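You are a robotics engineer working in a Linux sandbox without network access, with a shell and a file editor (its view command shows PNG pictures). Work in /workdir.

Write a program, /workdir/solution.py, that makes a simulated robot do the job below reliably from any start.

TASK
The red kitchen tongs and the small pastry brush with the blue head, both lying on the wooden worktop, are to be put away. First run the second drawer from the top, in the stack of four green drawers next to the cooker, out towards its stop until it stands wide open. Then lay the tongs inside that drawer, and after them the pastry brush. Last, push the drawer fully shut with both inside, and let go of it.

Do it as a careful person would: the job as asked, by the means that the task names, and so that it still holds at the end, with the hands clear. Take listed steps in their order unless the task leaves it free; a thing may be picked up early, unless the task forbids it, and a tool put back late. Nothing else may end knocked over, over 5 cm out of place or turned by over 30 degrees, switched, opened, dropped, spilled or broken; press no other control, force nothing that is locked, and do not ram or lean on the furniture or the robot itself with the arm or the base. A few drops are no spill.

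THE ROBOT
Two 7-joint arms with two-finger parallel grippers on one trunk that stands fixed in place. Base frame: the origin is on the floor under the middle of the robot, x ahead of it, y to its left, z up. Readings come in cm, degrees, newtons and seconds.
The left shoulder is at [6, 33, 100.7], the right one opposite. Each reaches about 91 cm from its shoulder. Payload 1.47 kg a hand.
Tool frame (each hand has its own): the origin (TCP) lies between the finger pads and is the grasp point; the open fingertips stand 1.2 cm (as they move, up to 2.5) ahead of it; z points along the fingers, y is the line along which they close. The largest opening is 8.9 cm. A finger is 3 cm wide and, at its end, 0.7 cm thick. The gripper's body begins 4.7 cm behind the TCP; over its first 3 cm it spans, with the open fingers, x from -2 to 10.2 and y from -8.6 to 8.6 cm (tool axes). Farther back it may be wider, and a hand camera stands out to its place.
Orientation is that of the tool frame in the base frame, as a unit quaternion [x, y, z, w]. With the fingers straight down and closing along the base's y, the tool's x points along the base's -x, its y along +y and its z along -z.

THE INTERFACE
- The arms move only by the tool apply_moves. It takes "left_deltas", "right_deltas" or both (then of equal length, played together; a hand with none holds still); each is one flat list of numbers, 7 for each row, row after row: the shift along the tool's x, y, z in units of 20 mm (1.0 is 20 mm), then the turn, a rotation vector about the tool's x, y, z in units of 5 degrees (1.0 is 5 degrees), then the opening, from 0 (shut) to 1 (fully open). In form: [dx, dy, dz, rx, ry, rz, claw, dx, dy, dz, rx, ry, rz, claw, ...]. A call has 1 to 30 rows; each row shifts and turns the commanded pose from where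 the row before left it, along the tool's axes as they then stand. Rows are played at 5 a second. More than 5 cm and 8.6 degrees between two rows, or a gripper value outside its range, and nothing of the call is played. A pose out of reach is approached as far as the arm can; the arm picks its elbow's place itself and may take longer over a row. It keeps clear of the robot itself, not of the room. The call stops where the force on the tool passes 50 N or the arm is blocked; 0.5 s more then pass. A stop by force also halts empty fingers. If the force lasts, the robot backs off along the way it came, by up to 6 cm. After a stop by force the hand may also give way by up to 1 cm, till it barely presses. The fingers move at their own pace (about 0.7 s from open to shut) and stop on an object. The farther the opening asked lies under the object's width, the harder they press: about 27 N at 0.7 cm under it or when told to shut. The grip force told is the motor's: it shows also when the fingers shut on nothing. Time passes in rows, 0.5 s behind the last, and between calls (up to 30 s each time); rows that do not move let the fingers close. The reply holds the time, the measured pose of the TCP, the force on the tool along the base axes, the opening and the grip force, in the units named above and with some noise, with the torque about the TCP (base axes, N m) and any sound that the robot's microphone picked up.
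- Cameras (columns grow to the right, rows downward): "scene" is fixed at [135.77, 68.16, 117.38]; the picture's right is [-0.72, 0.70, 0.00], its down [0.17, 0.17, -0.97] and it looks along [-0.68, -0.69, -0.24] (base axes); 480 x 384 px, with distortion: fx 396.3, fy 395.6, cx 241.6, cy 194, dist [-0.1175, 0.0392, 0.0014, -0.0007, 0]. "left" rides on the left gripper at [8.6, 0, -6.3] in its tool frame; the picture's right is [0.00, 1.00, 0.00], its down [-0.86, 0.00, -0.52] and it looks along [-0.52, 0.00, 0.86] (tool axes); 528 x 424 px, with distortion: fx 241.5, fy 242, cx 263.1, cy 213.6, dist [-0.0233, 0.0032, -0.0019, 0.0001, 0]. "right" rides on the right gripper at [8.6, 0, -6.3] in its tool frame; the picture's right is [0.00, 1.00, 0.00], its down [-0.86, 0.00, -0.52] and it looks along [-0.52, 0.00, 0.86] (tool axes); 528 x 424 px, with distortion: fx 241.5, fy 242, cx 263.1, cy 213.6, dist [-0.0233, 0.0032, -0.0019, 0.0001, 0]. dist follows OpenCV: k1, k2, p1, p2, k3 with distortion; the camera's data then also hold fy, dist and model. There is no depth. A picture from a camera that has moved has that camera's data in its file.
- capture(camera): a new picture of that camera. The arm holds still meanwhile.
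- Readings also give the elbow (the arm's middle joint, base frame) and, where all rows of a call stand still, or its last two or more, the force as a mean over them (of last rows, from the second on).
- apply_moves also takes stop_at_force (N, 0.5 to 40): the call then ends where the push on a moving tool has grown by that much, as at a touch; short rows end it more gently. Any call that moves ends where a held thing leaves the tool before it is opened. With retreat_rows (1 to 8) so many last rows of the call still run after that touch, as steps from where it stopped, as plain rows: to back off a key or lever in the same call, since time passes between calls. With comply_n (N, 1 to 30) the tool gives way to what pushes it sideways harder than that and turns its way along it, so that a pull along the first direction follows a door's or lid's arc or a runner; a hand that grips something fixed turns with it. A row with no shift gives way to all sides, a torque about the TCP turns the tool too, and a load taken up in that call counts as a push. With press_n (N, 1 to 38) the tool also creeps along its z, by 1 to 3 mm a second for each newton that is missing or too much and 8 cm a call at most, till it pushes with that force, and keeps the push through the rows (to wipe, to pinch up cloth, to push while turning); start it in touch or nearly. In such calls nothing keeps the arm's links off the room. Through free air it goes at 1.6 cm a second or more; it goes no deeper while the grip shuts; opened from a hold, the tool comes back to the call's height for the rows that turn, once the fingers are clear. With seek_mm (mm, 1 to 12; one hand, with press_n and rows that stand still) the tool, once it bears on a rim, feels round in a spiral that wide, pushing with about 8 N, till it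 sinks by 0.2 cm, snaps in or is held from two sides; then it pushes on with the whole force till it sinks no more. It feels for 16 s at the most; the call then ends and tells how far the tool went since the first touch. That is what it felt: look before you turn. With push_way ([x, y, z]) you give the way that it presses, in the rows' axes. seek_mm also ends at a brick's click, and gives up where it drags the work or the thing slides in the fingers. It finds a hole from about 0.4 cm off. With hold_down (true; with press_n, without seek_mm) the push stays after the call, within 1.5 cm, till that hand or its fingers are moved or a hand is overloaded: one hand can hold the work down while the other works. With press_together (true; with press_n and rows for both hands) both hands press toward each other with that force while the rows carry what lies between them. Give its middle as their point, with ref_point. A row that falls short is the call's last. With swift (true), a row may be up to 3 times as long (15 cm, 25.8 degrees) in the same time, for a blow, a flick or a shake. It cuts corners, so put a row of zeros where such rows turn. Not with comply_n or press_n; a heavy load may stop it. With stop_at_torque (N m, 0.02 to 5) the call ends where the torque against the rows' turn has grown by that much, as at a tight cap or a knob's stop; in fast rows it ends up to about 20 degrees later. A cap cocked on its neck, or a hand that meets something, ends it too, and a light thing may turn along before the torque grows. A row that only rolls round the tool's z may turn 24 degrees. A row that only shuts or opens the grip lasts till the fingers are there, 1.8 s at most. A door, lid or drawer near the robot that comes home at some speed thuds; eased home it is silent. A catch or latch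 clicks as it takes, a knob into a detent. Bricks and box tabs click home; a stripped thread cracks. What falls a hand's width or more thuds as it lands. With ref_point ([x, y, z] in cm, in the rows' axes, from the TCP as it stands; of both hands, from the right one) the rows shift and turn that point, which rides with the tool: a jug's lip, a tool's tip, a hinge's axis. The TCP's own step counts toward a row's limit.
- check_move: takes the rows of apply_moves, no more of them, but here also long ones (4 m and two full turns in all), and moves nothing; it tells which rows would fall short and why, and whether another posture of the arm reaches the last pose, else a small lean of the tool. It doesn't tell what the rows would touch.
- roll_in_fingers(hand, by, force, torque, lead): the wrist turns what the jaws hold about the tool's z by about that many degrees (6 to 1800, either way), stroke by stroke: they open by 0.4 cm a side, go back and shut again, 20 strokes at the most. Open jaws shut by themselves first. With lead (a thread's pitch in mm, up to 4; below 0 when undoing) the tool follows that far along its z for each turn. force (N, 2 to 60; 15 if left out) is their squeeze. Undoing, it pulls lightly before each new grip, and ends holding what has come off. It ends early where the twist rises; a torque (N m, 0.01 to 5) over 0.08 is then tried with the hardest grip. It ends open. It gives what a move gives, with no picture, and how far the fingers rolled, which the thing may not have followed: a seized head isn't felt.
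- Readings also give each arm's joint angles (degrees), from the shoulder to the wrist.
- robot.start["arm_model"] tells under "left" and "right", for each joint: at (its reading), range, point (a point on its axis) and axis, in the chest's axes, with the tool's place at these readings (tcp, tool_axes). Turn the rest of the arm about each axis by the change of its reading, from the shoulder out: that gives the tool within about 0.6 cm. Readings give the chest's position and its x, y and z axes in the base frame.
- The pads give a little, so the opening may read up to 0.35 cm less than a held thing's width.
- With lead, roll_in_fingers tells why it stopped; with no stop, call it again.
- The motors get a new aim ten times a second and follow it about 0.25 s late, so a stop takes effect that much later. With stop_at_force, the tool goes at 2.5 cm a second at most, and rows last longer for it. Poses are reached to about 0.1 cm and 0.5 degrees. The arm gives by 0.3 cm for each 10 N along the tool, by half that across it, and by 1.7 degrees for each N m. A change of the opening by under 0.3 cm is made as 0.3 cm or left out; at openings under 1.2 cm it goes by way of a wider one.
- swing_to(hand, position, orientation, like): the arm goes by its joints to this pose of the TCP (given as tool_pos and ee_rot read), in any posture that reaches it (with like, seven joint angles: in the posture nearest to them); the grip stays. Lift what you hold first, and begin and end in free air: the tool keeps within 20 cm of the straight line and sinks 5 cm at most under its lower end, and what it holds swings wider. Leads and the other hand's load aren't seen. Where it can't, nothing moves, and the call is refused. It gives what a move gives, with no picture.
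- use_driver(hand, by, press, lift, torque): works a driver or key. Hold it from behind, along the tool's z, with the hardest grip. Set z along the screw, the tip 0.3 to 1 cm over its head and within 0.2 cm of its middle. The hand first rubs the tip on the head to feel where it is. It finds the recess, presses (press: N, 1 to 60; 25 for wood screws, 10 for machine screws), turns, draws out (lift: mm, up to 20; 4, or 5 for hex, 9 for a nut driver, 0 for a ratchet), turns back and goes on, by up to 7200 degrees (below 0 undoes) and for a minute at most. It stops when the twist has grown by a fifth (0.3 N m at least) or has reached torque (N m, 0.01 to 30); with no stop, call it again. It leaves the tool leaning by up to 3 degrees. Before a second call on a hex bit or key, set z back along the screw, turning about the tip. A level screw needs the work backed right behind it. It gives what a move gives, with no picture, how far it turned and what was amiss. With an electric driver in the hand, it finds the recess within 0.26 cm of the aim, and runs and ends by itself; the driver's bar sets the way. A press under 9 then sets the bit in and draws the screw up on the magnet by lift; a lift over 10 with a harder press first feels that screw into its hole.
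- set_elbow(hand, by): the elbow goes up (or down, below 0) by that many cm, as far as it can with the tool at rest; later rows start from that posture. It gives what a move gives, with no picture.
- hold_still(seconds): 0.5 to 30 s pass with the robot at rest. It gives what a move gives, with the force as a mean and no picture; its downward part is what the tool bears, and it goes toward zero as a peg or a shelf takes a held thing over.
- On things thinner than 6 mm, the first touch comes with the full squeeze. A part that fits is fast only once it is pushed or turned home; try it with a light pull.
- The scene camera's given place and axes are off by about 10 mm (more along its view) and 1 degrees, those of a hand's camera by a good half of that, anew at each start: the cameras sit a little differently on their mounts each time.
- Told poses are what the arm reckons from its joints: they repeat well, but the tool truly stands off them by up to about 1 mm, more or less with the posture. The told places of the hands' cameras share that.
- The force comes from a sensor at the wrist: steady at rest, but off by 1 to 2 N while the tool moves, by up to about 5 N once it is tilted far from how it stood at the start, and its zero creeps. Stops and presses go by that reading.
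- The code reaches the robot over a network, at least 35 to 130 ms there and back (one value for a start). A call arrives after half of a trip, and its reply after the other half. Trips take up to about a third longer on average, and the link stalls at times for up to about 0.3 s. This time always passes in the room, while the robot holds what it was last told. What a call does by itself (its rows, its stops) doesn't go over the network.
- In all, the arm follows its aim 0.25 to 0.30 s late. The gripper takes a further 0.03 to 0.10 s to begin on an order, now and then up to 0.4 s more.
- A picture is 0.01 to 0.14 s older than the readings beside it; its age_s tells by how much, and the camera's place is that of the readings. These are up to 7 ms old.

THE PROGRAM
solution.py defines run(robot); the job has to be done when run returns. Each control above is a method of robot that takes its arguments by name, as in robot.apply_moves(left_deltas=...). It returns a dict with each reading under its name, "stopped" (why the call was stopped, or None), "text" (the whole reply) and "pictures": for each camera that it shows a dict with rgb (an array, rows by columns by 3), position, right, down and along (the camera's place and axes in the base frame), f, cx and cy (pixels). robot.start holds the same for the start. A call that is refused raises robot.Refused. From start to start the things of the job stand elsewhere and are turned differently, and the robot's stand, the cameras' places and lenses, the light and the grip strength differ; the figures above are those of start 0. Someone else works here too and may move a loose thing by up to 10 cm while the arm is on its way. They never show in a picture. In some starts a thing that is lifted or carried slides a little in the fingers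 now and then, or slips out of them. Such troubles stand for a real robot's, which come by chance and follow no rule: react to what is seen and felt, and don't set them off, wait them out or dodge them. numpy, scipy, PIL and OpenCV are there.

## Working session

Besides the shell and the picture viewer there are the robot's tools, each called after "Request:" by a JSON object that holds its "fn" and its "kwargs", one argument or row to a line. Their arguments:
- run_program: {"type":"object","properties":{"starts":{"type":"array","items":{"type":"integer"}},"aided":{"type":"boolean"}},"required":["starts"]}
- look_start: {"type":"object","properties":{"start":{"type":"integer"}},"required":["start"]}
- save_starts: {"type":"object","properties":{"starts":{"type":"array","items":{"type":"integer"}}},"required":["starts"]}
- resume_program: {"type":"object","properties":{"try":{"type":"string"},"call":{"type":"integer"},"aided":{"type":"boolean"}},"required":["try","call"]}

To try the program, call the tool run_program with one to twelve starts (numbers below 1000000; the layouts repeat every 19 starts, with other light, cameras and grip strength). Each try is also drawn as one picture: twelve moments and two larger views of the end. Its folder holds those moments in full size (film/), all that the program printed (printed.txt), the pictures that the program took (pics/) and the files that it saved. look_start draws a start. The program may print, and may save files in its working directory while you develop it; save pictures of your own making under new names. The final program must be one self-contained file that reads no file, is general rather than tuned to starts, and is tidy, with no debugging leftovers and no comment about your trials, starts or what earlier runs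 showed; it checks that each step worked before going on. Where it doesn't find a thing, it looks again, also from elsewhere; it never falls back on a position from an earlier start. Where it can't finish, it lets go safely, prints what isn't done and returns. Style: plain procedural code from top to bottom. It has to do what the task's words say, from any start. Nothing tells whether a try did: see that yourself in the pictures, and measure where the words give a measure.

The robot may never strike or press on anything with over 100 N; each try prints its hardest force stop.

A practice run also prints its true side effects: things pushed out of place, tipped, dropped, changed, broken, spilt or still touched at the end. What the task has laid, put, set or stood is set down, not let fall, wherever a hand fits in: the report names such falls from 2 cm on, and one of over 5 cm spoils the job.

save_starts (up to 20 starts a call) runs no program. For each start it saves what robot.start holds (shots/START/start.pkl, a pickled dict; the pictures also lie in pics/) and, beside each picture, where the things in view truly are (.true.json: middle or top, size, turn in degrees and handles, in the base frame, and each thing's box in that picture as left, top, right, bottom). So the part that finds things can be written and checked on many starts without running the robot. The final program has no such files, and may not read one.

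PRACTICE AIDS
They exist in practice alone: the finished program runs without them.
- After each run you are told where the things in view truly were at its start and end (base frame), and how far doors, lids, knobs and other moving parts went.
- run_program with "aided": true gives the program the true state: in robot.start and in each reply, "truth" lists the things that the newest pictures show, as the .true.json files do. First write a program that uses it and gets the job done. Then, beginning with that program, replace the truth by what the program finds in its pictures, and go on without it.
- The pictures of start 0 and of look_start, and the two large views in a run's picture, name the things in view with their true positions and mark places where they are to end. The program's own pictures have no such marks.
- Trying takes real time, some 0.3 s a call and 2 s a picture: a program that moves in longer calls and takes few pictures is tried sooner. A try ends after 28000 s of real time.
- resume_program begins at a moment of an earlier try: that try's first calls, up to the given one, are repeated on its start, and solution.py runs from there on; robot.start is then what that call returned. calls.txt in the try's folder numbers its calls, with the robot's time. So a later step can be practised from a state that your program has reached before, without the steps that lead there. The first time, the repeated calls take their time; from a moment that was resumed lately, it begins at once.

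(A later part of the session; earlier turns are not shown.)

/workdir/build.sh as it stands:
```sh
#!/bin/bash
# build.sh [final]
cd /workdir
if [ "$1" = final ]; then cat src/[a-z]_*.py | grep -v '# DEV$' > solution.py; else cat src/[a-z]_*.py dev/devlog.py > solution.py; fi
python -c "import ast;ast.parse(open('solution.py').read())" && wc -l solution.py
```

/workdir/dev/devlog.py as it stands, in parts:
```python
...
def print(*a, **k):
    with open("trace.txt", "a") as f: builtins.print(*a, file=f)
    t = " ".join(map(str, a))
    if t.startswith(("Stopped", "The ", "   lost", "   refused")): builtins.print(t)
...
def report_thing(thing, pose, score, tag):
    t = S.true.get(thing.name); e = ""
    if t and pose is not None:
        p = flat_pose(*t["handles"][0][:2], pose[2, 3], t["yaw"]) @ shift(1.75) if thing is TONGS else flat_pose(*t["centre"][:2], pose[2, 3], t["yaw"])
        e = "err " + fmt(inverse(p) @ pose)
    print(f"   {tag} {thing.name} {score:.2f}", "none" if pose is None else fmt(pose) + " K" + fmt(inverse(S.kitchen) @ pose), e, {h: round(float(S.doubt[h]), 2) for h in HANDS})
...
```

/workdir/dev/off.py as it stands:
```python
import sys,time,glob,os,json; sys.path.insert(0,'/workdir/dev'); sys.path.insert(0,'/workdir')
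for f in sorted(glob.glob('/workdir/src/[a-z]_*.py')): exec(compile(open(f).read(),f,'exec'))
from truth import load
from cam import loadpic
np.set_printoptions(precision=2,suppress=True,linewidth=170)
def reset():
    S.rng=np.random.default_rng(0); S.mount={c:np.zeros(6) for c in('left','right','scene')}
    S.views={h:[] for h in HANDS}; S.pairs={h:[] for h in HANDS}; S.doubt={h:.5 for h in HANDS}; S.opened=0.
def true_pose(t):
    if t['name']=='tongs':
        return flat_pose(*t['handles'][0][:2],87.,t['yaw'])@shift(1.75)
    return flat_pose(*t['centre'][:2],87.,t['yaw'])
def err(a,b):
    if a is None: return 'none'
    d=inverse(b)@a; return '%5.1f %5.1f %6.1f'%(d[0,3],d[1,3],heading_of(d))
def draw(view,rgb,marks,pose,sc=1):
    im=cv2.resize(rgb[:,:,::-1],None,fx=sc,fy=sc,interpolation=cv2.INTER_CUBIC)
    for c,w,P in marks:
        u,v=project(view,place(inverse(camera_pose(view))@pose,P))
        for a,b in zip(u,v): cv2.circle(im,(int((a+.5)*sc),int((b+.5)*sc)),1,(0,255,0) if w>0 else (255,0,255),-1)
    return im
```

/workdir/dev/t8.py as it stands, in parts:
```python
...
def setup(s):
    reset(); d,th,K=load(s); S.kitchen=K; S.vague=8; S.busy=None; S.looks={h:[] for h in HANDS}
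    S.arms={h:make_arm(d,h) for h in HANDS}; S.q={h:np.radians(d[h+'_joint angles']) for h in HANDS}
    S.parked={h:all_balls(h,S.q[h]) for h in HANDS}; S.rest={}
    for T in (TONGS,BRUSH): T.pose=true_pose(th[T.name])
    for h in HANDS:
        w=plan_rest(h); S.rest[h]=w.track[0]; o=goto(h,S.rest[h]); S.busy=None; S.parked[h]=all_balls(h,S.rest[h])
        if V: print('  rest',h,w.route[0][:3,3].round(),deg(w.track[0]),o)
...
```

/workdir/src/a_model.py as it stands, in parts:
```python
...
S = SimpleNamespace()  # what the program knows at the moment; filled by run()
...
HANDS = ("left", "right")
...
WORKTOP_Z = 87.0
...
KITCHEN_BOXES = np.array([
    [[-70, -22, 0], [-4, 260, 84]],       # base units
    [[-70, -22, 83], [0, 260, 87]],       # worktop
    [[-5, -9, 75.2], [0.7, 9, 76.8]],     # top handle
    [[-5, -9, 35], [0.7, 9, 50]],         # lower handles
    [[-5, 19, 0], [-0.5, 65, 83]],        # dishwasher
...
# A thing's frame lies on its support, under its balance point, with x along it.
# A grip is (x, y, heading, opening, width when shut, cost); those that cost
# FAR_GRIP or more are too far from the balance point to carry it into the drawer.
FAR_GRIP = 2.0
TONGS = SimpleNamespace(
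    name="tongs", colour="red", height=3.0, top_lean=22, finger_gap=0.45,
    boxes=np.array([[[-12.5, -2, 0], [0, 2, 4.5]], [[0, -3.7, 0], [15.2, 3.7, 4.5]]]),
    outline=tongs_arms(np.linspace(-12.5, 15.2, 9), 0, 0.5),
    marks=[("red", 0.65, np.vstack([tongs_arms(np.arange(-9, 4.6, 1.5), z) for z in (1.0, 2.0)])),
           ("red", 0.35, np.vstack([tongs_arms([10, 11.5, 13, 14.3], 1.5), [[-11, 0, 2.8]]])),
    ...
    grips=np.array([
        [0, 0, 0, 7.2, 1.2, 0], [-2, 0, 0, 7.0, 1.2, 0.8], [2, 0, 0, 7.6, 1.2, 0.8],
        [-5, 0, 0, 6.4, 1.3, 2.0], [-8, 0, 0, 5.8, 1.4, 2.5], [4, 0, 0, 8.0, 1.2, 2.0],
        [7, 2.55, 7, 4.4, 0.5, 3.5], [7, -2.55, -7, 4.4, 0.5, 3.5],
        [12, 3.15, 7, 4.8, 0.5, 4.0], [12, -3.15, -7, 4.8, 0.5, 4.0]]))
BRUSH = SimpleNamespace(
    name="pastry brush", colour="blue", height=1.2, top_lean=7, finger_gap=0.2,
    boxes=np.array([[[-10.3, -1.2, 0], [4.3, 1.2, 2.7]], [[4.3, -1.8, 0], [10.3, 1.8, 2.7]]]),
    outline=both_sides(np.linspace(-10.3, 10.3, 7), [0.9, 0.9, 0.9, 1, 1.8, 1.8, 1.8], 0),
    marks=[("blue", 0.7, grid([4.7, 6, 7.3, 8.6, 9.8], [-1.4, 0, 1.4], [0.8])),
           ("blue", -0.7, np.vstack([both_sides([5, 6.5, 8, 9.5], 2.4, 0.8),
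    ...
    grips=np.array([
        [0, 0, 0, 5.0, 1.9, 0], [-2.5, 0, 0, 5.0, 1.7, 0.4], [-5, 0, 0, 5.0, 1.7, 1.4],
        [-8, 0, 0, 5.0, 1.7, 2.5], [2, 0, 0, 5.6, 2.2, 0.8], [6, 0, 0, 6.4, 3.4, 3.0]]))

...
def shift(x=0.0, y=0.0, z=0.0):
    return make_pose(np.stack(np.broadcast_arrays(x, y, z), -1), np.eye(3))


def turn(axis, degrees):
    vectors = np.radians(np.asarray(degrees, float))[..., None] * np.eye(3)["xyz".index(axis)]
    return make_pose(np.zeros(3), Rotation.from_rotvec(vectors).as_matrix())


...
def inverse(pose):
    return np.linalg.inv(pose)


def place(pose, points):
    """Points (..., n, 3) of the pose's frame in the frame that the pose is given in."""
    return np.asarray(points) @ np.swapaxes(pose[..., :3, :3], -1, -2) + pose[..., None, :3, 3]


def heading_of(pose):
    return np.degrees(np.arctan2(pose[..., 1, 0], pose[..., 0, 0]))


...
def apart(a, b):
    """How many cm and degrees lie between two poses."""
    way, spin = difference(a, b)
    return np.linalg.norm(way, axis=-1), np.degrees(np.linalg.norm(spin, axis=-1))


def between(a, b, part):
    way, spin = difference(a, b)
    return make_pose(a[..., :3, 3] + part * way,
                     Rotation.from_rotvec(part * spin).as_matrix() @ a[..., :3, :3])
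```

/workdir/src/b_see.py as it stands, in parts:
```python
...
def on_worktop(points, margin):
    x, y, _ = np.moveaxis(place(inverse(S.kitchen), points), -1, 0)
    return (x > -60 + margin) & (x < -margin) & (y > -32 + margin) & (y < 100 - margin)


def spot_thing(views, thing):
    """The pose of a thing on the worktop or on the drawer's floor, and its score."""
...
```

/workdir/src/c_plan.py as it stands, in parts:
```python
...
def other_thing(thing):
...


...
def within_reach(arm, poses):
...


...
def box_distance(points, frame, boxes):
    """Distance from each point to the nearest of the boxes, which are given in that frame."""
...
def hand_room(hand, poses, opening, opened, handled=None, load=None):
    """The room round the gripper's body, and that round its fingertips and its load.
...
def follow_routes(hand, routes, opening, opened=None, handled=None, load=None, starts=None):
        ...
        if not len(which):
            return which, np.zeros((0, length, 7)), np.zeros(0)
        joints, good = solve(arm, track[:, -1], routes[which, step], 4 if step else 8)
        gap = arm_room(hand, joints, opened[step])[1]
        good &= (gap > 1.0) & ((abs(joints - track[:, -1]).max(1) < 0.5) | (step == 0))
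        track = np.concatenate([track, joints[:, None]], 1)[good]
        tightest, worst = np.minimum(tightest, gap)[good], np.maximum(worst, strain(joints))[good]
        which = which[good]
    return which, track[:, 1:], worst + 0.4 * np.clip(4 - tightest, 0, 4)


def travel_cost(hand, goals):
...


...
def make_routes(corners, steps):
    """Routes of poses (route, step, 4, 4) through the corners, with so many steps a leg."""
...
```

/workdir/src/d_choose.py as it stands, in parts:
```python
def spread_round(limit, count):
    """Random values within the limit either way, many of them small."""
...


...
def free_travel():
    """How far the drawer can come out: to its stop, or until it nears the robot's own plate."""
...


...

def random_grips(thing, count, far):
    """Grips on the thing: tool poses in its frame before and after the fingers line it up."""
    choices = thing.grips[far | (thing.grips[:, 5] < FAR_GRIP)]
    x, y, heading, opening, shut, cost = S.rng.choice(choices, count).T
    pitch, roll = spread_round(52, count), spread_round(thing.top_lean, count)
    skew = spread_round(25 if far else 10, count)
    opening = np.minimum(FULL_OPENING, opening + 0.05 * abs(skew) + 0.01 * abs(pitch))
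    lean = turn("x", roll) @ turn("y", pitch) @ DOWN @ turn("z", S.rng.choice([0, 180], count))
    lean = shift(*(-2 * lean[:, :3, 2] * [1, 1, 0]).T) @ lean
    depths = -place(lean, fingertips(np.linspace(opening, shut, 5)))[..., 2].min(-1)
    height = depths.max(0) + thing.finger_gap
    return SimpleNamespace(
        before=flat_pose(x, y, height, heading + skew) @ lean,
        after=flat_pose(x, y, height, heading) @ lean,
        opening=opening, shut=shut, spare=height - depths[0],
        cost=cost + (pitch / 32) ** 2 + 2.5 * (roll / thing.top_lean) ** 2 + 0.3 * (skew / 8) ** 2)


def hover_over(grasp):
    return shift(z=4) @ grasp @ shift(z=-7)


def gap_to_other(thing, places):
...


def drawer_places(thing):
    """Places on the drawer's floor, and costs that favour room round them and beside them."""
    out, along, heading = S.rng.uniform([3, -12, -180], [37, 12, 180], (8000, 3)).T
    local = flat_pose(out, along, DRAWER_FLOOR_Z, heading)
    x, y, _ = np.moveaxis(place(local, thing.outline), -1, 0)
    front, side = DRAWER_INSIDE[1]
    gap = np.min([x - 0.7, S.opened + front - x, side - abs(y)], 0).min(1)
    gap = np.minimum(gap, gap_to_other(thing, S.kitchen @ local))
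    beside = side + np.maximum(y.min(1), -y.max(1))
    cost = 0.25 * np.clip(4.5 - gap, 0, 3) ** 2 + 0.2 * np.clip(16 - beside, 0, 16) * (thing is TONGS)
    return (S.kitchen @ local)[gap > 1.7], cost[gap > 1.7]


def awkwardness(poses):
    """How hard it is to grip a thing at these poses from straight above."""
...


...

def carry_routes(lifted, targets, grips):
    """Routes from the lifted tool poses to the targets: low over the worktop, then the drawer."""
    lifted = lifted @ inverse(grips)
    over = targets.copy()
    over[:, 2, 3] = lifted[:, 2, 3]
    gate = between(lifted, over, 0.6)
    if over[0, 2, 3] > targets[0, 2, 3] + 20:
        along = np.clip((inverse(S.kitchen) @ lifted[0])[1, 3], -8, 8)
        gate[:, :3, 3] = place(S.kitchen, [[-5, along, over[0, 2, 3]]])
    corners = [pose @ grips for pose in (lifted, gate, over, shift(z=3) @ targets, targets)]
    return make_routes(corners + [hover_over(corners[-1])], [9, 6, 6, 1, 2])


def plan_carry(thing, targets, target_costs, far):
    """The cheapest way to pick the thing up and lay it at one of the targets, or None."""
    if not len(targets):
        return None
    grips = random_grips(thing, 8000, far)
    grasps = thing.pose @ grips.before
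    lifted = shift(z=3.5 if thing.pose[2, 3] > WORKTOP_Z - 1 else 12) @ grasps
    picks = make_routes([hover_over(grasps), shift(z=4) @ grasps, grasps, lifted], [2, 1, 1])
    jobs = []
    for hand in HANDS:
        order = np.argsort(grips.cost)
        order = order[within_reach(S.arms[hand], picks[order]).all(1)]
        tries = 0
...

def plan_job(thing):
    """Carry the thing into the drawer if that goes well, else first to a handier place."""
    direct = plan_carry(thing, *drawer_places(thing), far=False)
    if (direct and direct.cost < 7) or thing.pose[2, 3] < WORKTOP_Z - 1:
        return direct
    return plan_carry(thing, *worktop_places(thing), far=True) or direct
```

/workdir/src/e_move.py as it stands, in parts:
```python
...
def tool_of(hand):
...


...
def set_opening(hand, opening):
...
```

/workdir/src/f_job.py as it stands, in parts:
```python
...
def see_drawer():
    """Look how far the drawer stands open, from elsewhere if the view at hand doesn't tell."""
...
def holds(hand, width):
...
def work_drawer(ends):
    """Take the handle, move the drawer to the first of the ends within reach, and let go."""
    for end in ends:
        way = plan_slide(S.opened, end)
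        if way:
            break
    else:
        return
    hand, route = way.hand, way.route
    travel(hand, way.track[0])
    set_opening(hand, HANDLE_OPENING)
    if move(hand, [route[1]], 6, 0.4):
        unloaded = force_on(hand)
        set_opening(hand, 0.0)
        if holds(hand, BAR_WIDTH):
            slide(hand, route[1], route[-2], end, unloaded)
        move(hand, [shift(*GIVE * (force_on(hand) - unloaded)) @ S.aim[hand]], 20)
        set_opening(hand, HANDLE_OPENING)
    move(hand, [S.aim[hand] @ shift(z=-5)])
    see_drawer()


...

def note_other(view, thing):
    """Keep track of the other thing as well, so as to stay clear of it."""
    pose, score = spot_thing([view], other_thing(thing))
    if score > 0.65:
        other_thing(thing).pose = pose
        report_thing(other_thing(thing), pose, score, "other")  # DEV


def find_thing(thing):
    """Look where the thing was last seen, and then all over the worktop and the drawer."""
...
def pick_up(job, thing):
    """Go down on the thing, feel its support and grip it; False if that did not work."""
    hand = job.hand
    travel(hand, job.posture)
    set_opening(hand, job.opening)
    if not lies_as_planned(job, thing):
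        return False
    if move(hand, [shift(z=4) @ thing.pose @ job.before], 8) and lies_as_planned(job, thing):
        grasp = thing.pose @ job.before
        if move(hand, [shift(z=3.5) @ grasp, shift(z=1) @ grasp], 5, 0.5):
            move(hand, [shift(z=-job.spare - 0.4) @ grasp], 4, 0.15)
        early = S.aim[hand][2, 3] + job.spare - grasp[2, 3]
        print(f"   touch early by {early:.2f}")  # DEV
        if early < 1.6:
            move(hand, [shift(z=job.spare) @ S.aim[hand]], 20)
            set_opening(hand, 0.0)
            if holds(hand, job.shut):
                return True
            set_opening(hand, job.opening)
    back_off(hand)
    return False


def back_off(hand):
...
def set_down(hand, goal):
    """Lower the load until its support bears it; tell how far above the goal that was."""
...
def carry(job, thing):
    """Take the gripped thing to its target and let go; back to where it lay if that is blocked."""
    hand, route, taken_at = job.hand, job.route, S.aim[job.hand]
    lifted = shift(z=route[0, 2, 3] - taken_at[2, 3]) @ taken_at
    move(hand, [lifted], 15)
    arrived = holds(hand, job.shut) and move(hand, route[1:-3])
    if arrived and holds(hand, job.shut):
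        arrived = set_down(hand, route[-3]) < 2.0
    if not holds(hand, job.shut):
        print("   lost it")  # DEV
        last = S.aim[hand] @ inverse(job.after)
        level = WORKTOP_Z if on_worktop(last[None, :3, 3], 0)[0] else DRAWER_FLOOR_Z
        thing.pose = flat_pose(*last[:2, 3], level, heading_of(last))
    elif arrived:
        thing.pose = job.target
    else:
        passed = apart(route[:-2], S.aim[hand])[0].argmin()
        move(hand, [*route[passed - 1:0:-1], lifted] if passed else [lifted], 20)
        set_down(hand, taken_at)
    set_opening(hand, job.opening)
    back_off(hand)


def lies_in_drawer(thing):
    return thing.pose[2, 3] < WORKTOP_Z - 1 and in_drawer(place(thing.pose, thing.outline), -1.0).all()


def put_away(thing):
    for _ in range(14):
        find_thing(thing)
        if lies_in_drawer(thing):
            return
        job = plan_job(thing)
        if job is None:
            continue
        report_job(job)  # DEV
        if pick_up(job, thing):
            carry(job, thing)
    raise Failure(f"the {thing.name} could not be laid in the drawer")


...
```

```bash
cd /workdir && cat > dev/ed.py <<'E'
def sub(f,a,b):
    f='/workdir/src/'+f; s=open(f).read(); assert s.count(a)==1,(f,a,s.count(a)); open(f,'w').write(s.replace(a,b))
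E
python - <<'E'
exec(open('/workdir/dev/ed.py').read())
sub('a_model.py',"""# A grip is (x, y, heading, opening, width when shut, cost); those that cost
# FAR_GRIP or more are too far from the balance point to carry it into the drawer.
FAR_GRIP = 2.0
""","""# A grip is (x, y, heading, opening, width when shut, greatest sideways lean, cost).
# Those that cost WEAK_GRIP or more only serve to bring a thing nearer on the worktop.
WEAK_GRIP = 2.0
""")
sub('a_model.py','height=3.0, top_lean=22, finger_gap=0.45,','height=3.0, finger_gap=0.25,')
sub('a_model.py',"""        [0, 0, 0, 7.2, 1.2, 0], [-2, 0, 0, 7.0, 1.2, 0.8], [2, 0, 0, 7.6, 1.2, 0.8],
        [-5, 0, 0, 6.4, 1.3, 2.0], [-8, 0, 0, 5.8, 1.4, 2.5], [4, 0, 0, 8.0, 1.2, 2.0],
        [7, 2.55, 7, 4.4, 0.5, 3.5], [7, -2.55, -7, 4.4, 0.5, 3.5],
        [12, 3.15, 7, 4.8, 0.5, 4.0], [12, -3.15, -7, 4.8, 0.5, 4.0]]))""","""        [0, 0, 0, 7.2, 1.2, 22, 0], [-2, 0, 0, 7.0, 1.2, 22, 0.8], [2, 0, 0, 7.6, 1.2, 22, 0.8],
        [-5, 0, 0, 6.4, 1.3, 22, 2], [-8, 0, 0, 5.8, 1.4, 22, 2.5], [4, 0, 0, 8.0, 1.2, 22, 2],
        [7, 2.55, 7, 4.4, 0.5, 22, 3.5], [7, -2.55, -7, 4.4, 0.5, 22, 3.5],
        [12, 3.15, 7, 4.8, 0.5, 22, 4], [12, -3.15, -7, 4.8, 0.5, 22, 4]]))""")
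sub('a_model.py','height=1.2, top_lean=7, finger_gap=0.2,','height=1.2, finger_gap=0.0,')
sub('a_model.py',"""        [0, 0, 0, 5.0, 1.9, 0], [-2.5, 0, 0, 5.0, 1.7, 0.4], [-5, 0, 0, 5.0, 1.7, 1.4],
        [-8, 0, 0, 5.0, 1.7, 2.5], [2, 0, 0, 5.6, 2.2, 0.8], [6, 0, 0, 6.4, 3.4, 3.0]]))""","""        [6, 0, 0, 6.6, 3.6, 8, 0], [5.2, 0, 0, 6.6, 3.6, 8, 0.3], [8, 0, 0, 6.6, 3.6, 8, 0.6],
        [1.5, 0, 0, 5.6, 2.3, 2, 2.5], [-3, 0, 0, 5.0, 1.7, 2, 3], [-7.5, 0, 0, 5.0, 1.7, 2, 3.5]]))""")
sub('d_choose.py',"""def random_grips(thing, count, far):""","""def random_grips(thing, count, weak):""")
sub('d_choose.py',"""    choices = thing.grips[far | (thing.grips[:, 5] < FAR_GRIP)]
    x, y, heading, opening, shut, cost = S.rng.choice(choices, count).T
    pitch, roll = spread_round(52, count), spread_round(thing.top_lean, count)
    skew = spread_round(25 if far else 10, count)
""","""    choices = thing.grips[weak | (thing.grips[:, -1] < WEAK_GRIP)]
    x, y, heading, opening, shut, top_roll, cost = S.rng.choice(choices, count).T
    pitch, roll = spread_round(52, count), top_roll * spread_round(1, count)
    skew = spread_round(25 if weak else 10, count)
""")
sub('d_choose.py',"(roll / thing.top_lean)","(roll / top_roll)")
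sub('d_choose.py',"def plan_carry(thing, targets, target_costs, far):","def plan_carry(thing, targets, target_costs, weak):")
sub('d_choose.py',"random_grips(thing, 8000, far)","random_grips(thing, 8000, weak)")
sub('d_choose.py',"far=False","weak=False")
sub('d_choose.py',"far=True","weak=True")
sub('b_see.py',"(y < 100 - margin)","(y < 62 - margin)")
sub('f_job.py','''def note_other(view, thing):
    """Keep track of the other thing as well, so as to stay clear of it."""
    pose, score = spot_thing([view], other_thing(thing))
    if score > 0.65:
        other_thing(thing).pose = pose
        report_thing(other_thing(thing), pose, score, "other")  # DEV
''','''def note_other(view, thing):
    """Keep track of the other thing as well, so as to stay clear of it."""
    pose, score = spot_thing([view], other_thing(thing))
    if score > 0.75:
        other_thing(thing).pose = pose
        report_thing(other_thing(thing), pose, score, "other")  # DEV
''')
sub('f_job.py','''            set_opening(hand, 0.0)
            if holds(hand, job.shut):
                return True
''','''            set_opening(hand, 0.0)
            ridden_up = (tool_of(hand) - S.aim[hand])[2, 3] > 0.4
            if holds(hand, job.shut) and not ridden_up:
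                return True
''')
sub('f_job.py','''    """Take the gripped thing to its target and let go; back to where it lay if that is blocked."""
    hand, route, taken_at = job.hand, job.route, S.aim[job.hand]
''','''    """Take the gripped thing to its target and let go; if that is blocked, back (then False)."""
    hand, route, taken_at = job.hand, job.route, S.aim[job.hand]
''')
sub('f_job.py','''    if not holds(hand, job.shut):
        print("   lost it")  # DEV
''','''    lost = not holds(hand, job.shut)
    if lost:
        print("   lost it")  # DEV
''')
sub('f_job.py','''    set_opening(hand, job.opening)
    back_off(hand)


def lies_in''','''    set_opening(hand, job.opening)
    back_off(hand)
    return arrived or lost


def lies_in''')
sub('f_job.py','''        if pick_up(job, thing):
            carry(job, thing)
''','''        if pick_up(job, thing) and not carry(job, thing):
            see_drawer()
            find_thing(other_thing(thing))
''')
E
cat > dev/t11.py <<'E'
exec(open('/workdir/dev/t8.py').read().split("V=1")[0]); V=0
if os.environ.get('ALT'): exec(open(os.environ['ALT']).read())
def over(j,T):
    if j.target[2,3]>80: return ''
    P=place(inverse(S.kitchen)@j.route[:-2]@inverse(j.after),T.outline); m=P[:,:,0].mean(1)>0
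    return 'ov %.0f'%max(0,abs(P[m][:,:,1]).max()-15)
for s in map(int,sys.argv[1:]):
    setup(s); S.vague=0; S.opened=free_travel(); out=f'{s:2d}'
    for T in (TONGS,BRUSH):
        for k in range(4):
            j=plan_job(T)
            if j is None: out+=' NONE'; break
            g=j.after
            out+=f' | {T.name[0]} {j.hand[0]} {j.cost:.1f} x{g[0,3]+2*g[0,2]:.0f} t{np.degrees(np.arccos(-g[2,2])):.0f} r{np.degrees(np.arcsin(g[2,1])):.0f} s{apart(j.before,j.after)[1]:.0f} {"W" if j.target[2,3]>80 else "D"} {over(j,T)}'
            T.pose=j.target
            if T.pose[2,3]<70: break
    print(out,flush=True)
E
nproc; time (seq 0 18 | OMP_NUM_THREADS=1 OPENBLAS_NUM_THREADS=1 xargs -P4 -n1 python dev/t11.py | sort -n)
```

```text
2
 0 | t r 8.3 x12 t30 r-1 s1 W  | t r 0.8 x0 t4 r-0 s1 D ov 0 | p r 1.6 x6 t2 r-0 s1 D ov 0
 1 | t r 3.1 x0 t21 r19 s0 D ov 0 | p r 1.8 x6 t6 r-0 s0 D ov 0
 2 | t l 2.7 x0 t22 r-12 s6 D ov 0 | p r 3.4 x6 t32 r-1 s4 D ov 0
 3 | t r 1.5 x0 t17 r-3 s1 D ov 0 | p r 1.5 x6 t3 r1 s1 D ov 0
 4 | t r 1.5 x0 t18 r1 s3 D ov 0 NONE
 5 | t r 2.2 x0 t24 r-4 s0 D ov 0 | p r 1.8 x6 t7 r-1 s0 D ov 0
 6 | t r 3.8 x2 t40 r-5 s1 D ov 0 | p r 1.8 x6 t6 r0 s1 D ov 0
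 7 | t l 0.8 x0 t1 r-0 s3 D ov 0 | p l 2.1 x6 t24 r2 s6 W  NONE
 8 | t r 0.9 x0 t5 r-1 s0 D ov 0 | p r 1.7 x6 t7 r0 s1 D ov 0
 9 | t r 1.7 x0 t22 r-3 s2 D ov 0 | p r 1.7 x6 t5 r-1 s1 D ov 0
10 | t r 2.1 x0 t29 r-6 s1 D ov 0 | p r 1.8 x6 t6 r-1 s1 D ov 0
11 | t l 1.9 x0 t14 r-10 s1 D ov 0 | p l 6.6 x8 t37 r0 s4 D ov 0
12 | t r 1.2 x0 t6 r-3 s2 D ov 0 | p r 2.6 x6 t24 r0 s1 D ov 0
13 | t l 2.1 x0 t20 r-4 s3 D ov 0 | p l 2.2 x6 t1 r1 s2 D ov 0
14 | t r 4.8 x2 t41 r-2 s7 D ov 0 | p r 2.5 x6 t21 r-1 s0 D ov 0
15 | t r 5.1 x0 t23 r4 s1 D ov 0 | p r 6.9 x5 t45 r-2 s22 W  NONE
16 | t r 1.4 x0 t14 r1 s0 D ov 0 | p r 1.5 x6 t2 r0 s1 D ov 0
17 | t r 3.2 x2 t30 r-13 s2 D ov 0 | p r 1.7 x6 t5 r0 s1 D ov 0
18 | t r 1.5 x0 t23 r0 s1 D ov 0 | p r 2.5 x6 t9 r0 s0 D ov 0
real	0m21.786s
user	0m40.250s
sys	0m2.177s
```

```bash
cd /workdir && cat > dev/t12.py <<'E'
exec(open('/workdir/dev/t8.py').read().split("V=1")[0]); V=0
real=follow_routes
def follow_routes(hand,routes,opening,opened=None,handled=None,load=None,starts=None):
    r=real(hand,routes,opening,opened,handled,load,starts)
    if LOG:
        n=len(routes); wr=within_reach(S.arms[hand],routes).all(1)
        op=np.broadcast_to(opening,n)
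        B=[hand_room(hand,routes[:,k],op,S.opened,handled,load) for k in range(routes.shape[1])]
        body=np.array([b[0] for b in B])>0.8; tips=np.array([b[1] for b in B])>0.6
        print('   ',hand,'carry' if load is not None else 'pick',n,'reach',wr.sum(),'body',body.all(0).sum(),'tips',tips.all(0).sum(),'all',(wr&body.all(0)&tips.all(0)).sum(),'done',len(r[0]), 'tipsfail@',(~tips).sum(1).argmax(),'bodyfail@',(~body).sum(1).argmax())
    return r
for s in map(int,sys.argv[1:]):
    LOG=0; setup(s); S.vague=0; S.opened=free_travel()
    j=plan_job(TONGS); TONGS.pose=j.target; k=inverse(S.kitchen)@j.target; print(s,'tongs',k[:2,3],heading_of(k))
    LOG=1; t,c=drawer_places(BRUSH); print(len(t),np.sort(c)[[0,10,100]]); j=plan_carry(BRUSH,t,c,False); print(j and j.cost)
E
python dev/t12.py 4 7
```

```text
4 tongs [21.3  -2.08] -173.28406104838686
173 [0.   0.05 1.18]
    right pick 120 reach 120 body 2 tips 120 all 2 done 8 tipsfail@ 0 bodyfail@ 0
    right carry 300 reach 300 body 26 tips 276 all 26 done 0 tipsfail@ 22 bodyfail@ 22
    right pick 120 reach 120 body 15 tips 120 all 15 done 105 tipsfail@ 0 bodyfail@ 0
    right carry 300 reach 300 body 7 tips 272 all 7 done 0 tipsfail@ 22 bodyfail@ 22
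    right pick 120 reach 120 body 26 tips 120 all 26 done 182 tipsfail@ 0 bodyfail@ 0
    right carry 300 reach 300 body 10 tips 259 all 10 done 0 tipsfail@ 22 bodyfail@ 22
None
7 tongs [18.85 -3.83] -3.764866484970725
231 [0.   0.   0.48]
    left pick 120 reach 120 body 120 tips 120 all 120 done 883 tipsfail@ 0 bodyfail@ 0
    left carry 300 reach 13 body 103 tips 292 all 0 done 0 tipsfail@ 22 bodyfail@ 22
    left pick 120 reach 120 body 110 tips 120 all 110 done 840 tipsfail@ 0 bodyfail@ 3
    left carry 300 reach 8 body 90 tips 283 all 0 done 0 tipsfail@ 22 bodyfail@ 22
    left pick 120 reach 120 body 99 tips 120 all 99 done 776 tipsfail@ 0 bodyfail@ 3
    left carry 300 reach 8 body 61 tips 284 all 0 done 0 tipsfail@ 22 bodyfail@ 22
None
```

```bash
cd /workdir && python - <<'E'
exec(open('/workdir/dev/ed.py').read())
s=open('src/d_choose.py').read()
a=s.index("def carry_routes("); b=s.index("def plan_job(")
s=s[:a]+'''def carry_corners(lifted, targets):
    """Poses that a lifted thing passes on its way: low over the worktop, then over the drawer."""
    over = targets.copy()
    over[:, 2, 3] = lifted[:, 2, 3]
    gate = between(lifted, over, 0.6)
    if over[0, 2, 3] > targets[0, 2, 3] + 20:
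        along = np.clip((inverse(S.kitchen) @ lifted[0])[1, 3], -8, 8)
        gate[:, :3, 3] = place(S.kitchen, [[-5, along, over[0, 2, 3]]])
    return np.array([lifted, gate, over, shift(z=3) @ targets, targets])


def plan_onward(hand, thing, picks, targets, target_costs):
    """The cheapest way to go on from one of the picks to one of the targets, or None."""
    pick, target = S.rng.integers([len(picks.cost), len(targets)], size=(10000, 2)).T
    lifted = picks.lifted[pick] @ inverse(picks.after[pick])
    corners = carry_corners(lifted, targets[target]) @ picks.after[pick]
    body, tips = hand_room(hand, corners[-1], picks.opening[pick], S.opened, thing)
    usable = within_reach(S.arms[hand], corners).all(0) & (body > 0.8) & (tips > 0.6)
    costs = picks.cost[pick] + target_costs[target] + apart(lifted, targets[target])[1] / 150
    order = np.argsort(costs + want_of_room(body))
    order = order[usable[order]]
    chosen = np.concatenate([order[:150], order[150::len(order) // 150 + 1]])
    if not len(chosen):
        return None
    pick, target = pick[chosen], target[chosen]
    routes = make_routes(corners[:, chosen], [9, 6, 6, 1])
    done, _, extra = follow_routes(
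        hand, routes, picks.opening[pick], handled=thing, starts=picks.track[pick, -1],
        load=place(inverse(picks.after[pick]), thing.outline))
    if not len(done):
        return None
    costs = costs[chosen[done]] + extra
    best = done[costs.argmin()]
    job = select(picks, pick[best])
    job.hand, job.cost, job.route = hand, costs.min(), routes[best]
    job.source, job.target = thing.pose, targets[target[best]]
    return job


def plan_carry(thing, targets, target_costs, weak):
    """The cheapest way to pick the thing up and lay it at one of the targets, or None."""
    if not len(targets):
        return None
    grips = random_grips(thing, 8000, weak)
    grasps = thing.pose @ grips.before
    grips.lifted = shift(z=3.5 if on_top(thing) else 12) @ grasps
    routes = make_routes([hover_over(grasps), shift(z=4) @ grasps, grasps, grips.lifted], [2, 1, 1])
    jobs = []
    for hand in HANDS:
        order = np.argsort(grips.cost)
        order = order[within_reach(S.arms[hand], routes[order]).all(1)]
        found = []
        for batch in np.array_split(order, np.cumsum([120, 120, 240, 480, 960]))[:-1]:
            which, track, extra = follow_routes(hand, routes[batch], grips.opening[batch], handled=thing)
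            if len(which):
                picks = select(grips, batch[which])
                picks.track, picks.cost = track, picks.cost + extra + travel_cost(hand, track[:, 0])
                job = plan_onward(hand, thing, picks, targets, target_costs)
                found += [job] if job else []
            if found and (len(found) == 3 or found[-1].cost < 4):
                break
        jobs += found
    return min(jobs, key=lambda job: job.cost, default=None)


'''+s[b:]
s=s.replace('''def hover_over(grasp):''','''def select(table, rows):
    return SimpleNamespace(**{name: column[rows] for name, column in vars(table).items()})


def on_top(thing):
    return thing.pose[2, 3] > WORKTOP_Z - 1


def hover_over(grasp):''')
s=s.replace("or thing.pose[2, 3] < WORKTOP_Z - 1:","or not on_top(thing):")
s=s.replace("[37, 12, 180], (8000, 3)","[37, 12, 180], (30000, 3)")
open('src/d_choose.py','w').write(s)
sub('c_plan.py',"worst + 0.4 * np.clip(4 - tightest, 0, 4)","worst + want_of_room(tightest)")
sub('c_plan.py',"def follow_routes(",'''def want_of_room(gap):
    return 0.4 * np.clip(4 - gap, 0, 4)


def follow_routes(''')
sub('f_job.py',"job.posture","job.track[0]")
sub('f_job.py',"route[1:-3])","route[1:-1])")
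sub('f_job.py',"set_down(hand, route[-3])","set_down(hand, route[-1])")
sub('f_job.py',"apart(route[:-2], S.aim[hand])","apart(route, S.aim[hand])")
sub('f_job.py',"thing.pose[2, 3] < WORKTOP_Z - 1 and in_drawer","not on_top(thing) and in_drawer")
E
sed -i 's/job.route\[:-2\]/job.route/; s/j.route\[:-2\]/j.route/; s/j=plan_job(T)$/t0=time.time(); j=plan_job(T)/; s/{over(j,T)}/{over(j,T)} {time.time()-t0:.0f}s/' dev/t11.py
time (seq 0 18 | OMP_NUM_THREADS=1 OPENBLAS_NUM_THREADS=1 xargs -P2 -n1 python dev/t11.py | sort -n)
```

```text
 0 | t r 8.0 x12 t30 r-8 s2 W  3s | t r 0.8 x0 t5 r2 s2 D ov 0 1s | p r 2.0 x6 t2 r-1 s1 D ov 0 1s
 1 | t r 3.2 x0 t20 r19 s2 D ov 0 2s | p r 1.9 x6 t1 r-0 s0 D ov 0 1s
 2 | t l 2.8 x0 t24 r-14 s3 D ov 0 1s | p r 3.1 x6 t33 r1 s0 D ov 0 2s
 3 | t r 1.3 x0 t21 r-6 s2 D ov 0 1s | p r 1.5 x6 t4 r-1 s1 D ov 0 2s
 4 | t r 1.4 x0 t16 r-2 s2 D ov 0 1s | p r 3.5 x6 t13 r1 s2 D ov 0 1s
 5 | t r 2.0 x0 t29 r0 s3 D ov 0 2s | p r 1.8 x6 t7 r0 s0 D ov 0 1s
 6 | t r 3.7 x0 t46 r-4 s1 D ov 0 1s | p r 1.8 x6 t5 r1 s2 D ov 0 1s
 7 | t l 0.9 x0 t4 r0 s0 D ov 0 2s | p l 4.7 x6 t21 r6 s2 D ov 0 2s
 8 | t r 0.9 x0 t2 r2 s2 D ov 0 2s | p r 1.7 x6 t3 r-1 s0 D ov 0 1s
 9 | t r 1.6 x0 t26 r1 s1 D ov 0 2s | p r 2.1 x6 t4 r-1 s0 D ov 0 1s
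10 | t r 1.9 x0 t21 r-11 s1 D ov 0 1s | p r 1.3 x6 t3 r-0 s1 D ov 0 1s
11 | t l 1.8 x0 t17 r9 s4 D ov 0 1s | p l 5.3 x8 t39 r0 s3 D ov 0 2s
12 | t r 1.0 x0 t3 r2 s0 D ov 0 2s | p r 2.3 x6 t24 r-1 s1 D ov 0 1s
13 | t l 2.1 x0 t24 r0 s6 D ov 0 1s | p l 2.2 x6 t2 r-0 s1 D ov 0 1s
14 | t r 4.7 x2 t43 r-8 s1 D ov 0 2s | p r 2.0 x6 t22 r-1 s3 D ov 0 1s
15 | t r 5.1 x0 t21 r-0 s5 D ov 0 2s | p r 7.5 x6 t47 r-4 s16 W  1s | p r 4.7 x6 t13 r1 s1 D ov 1 2s
16 | t r 1.1 x0 t14 r-4 s1 D ov 0 2s | p r 1.4 x6 t1 r-0 s2 D ov 0 1s
17 | t r 2.8 x0 t35 r-11 s1 D ov 0 1s | p r 1.5 x6 t3 r1 s0 D ov 0 1s
18 | t r 1.4 x0 t20 r3 s2 D ov 0 1s | p r 1.8 x6 t9 r-0 s0 D ov 0 1s
real	0m35.621s
user	1m3.901s
sys	0m4.810s
```

```bash
cd /workdir && cat > dev/t13.py <<'E'
exec(open('/workdir/dev/t8.py').read().split("V=1")[0]); V=0
for s in map(int,sys.argv[2:]):
    setup(s); S.vague=0; S.opened=free_travel(); base={T.name:T.pose for T in (TONGS,BRUSH)}; rng=np.random.default_rng(s+100*int(sys.argv[1])); out=f'{s:2d}'
    for rep in range(5):
        for T in (TONGS,BRUSH): T.pose=base[T.name]
        for T in (TONGS,BRUSH):
            for _ in range(200):
                a=rng.uniform(0,6.3); d=rng.uniform(5,10); p=shift(d*np.cos(a),d*np.sin(a))@base[T.name]@turn('z',rng.uniform(-35,35))
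                k=inverse(S.kitchen)@p; o=place(k,T.outline)
                if -55<k[0,3]<-3 and k[1,3]>-21 and o[:,0].min()>-58 and gap_to_other(T,p[None])[0]>1 and box_distance(o+[0,0,2],np.eye(4),KITCHEN_BOXES[12:14]).min()>0: T.pose=p; break
        out+=' ||'
        for T in (TONGS,BRUSH):
            k0=inverse(S.kitchen)@T.pose
            for k in range(5):
                j=plan_job(T)
                if j is None: out+=f' NONE({T.name[0]} {k0[0,3]:.0f},{k0[1,3]:.0f},{heading_of(k0):.0f} d{awkwardness(T.pose)*2+63:.0f})'; break
                out+=f' {"W" if j.target[2,3]>80 else "D"}{j.cost:.0f}'
                T.pose=j.target
                if T.pose[2,3]<70: break
    print(out,flush=True)
E
time (seq 0 18 | OMP_NUM_THREADS=1 OPENBLAS_NUM_THREADS=1 xargs -P2 -n1 python dev/t13.py 0 | sort -n)
```

```text
 0 || W8 D1 D2 || D3 D6 || W8 D1 D2 || W9 D1 D2 || D3 D2
 1 || W10 D1 D2 || W11 D1 D2 || D2 D1 || NONE(t -17,-11,153 d85) D1 || D2 D2
 2 || D3 W6 D2 || D5 D2 || D2 D3 || D2 D2 || D2 D4
 3 || D2 D1 || D1 D1 || D2 D2 || D3 D2 || D1 D1
 4 || D3 D5 || D3 D3 || D1 D4 || D1 D4 || D1 D4
 5 || D2 D2 || D1 D1 || D2 D3 || D1 D4 || D2 D3
 6 || D2 D2 || D7 D2 || D5 D2 || W7 D1 D2 || D6 D1
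 7 || D1 D5 || D1 W7 D5 || D1 D7 || D1 D6 || D1 W8 D5
 8 || D1 D1 || D1 D3 || D2 D1 || D1 D1 || D1 D2
 9 || D2 D2 || D3 D2 || D4 D2 || D2 D2 || D2 D2
10 || D2 D2 || D1 D2 || D1 D2 || W14 D1 D2 || D1 D2
11 || D3 D5 || D2 D4 || D1 W6 D2 || D2 NONE(p -15,27,-124 d93) || D2 NONE(p -20,25,-123 d94)
12 || D2 D2 || D1 D3 || D2 D4 || D1 D3 || D1 W8 D2
13 || D2 D2 || D1 D2 || D3 D2 || D2 D2 || D2 D2
14 || D5 D3 || D4 D2 || D2 D2 || W8 D1 D2 || W10 D1 D4
15 || D5 NONE(p -50,21,127 d83) || W5 D4 W6 D3 || D7 W4 D4 || W4 D4 W4 D4 || D5 W8 D5
16 || D1 D1 || D2 NONE(p -24,44,25 d63) || D2 D2 || D1 D1 || D2 D1
17 || D4 D2 || W8 D1 D2 || W11 D3 D2 || D3 D2 || D1 D2
18 || D1 D2 || D1 D2 || D3 D2 || D1 D2 || D1 D1
real	2m25.195s
user	4m28.772s
sys	0m15.459s
```

```bash
cd /workdir && ./build.sh
```

```text
1321 solution.py
```

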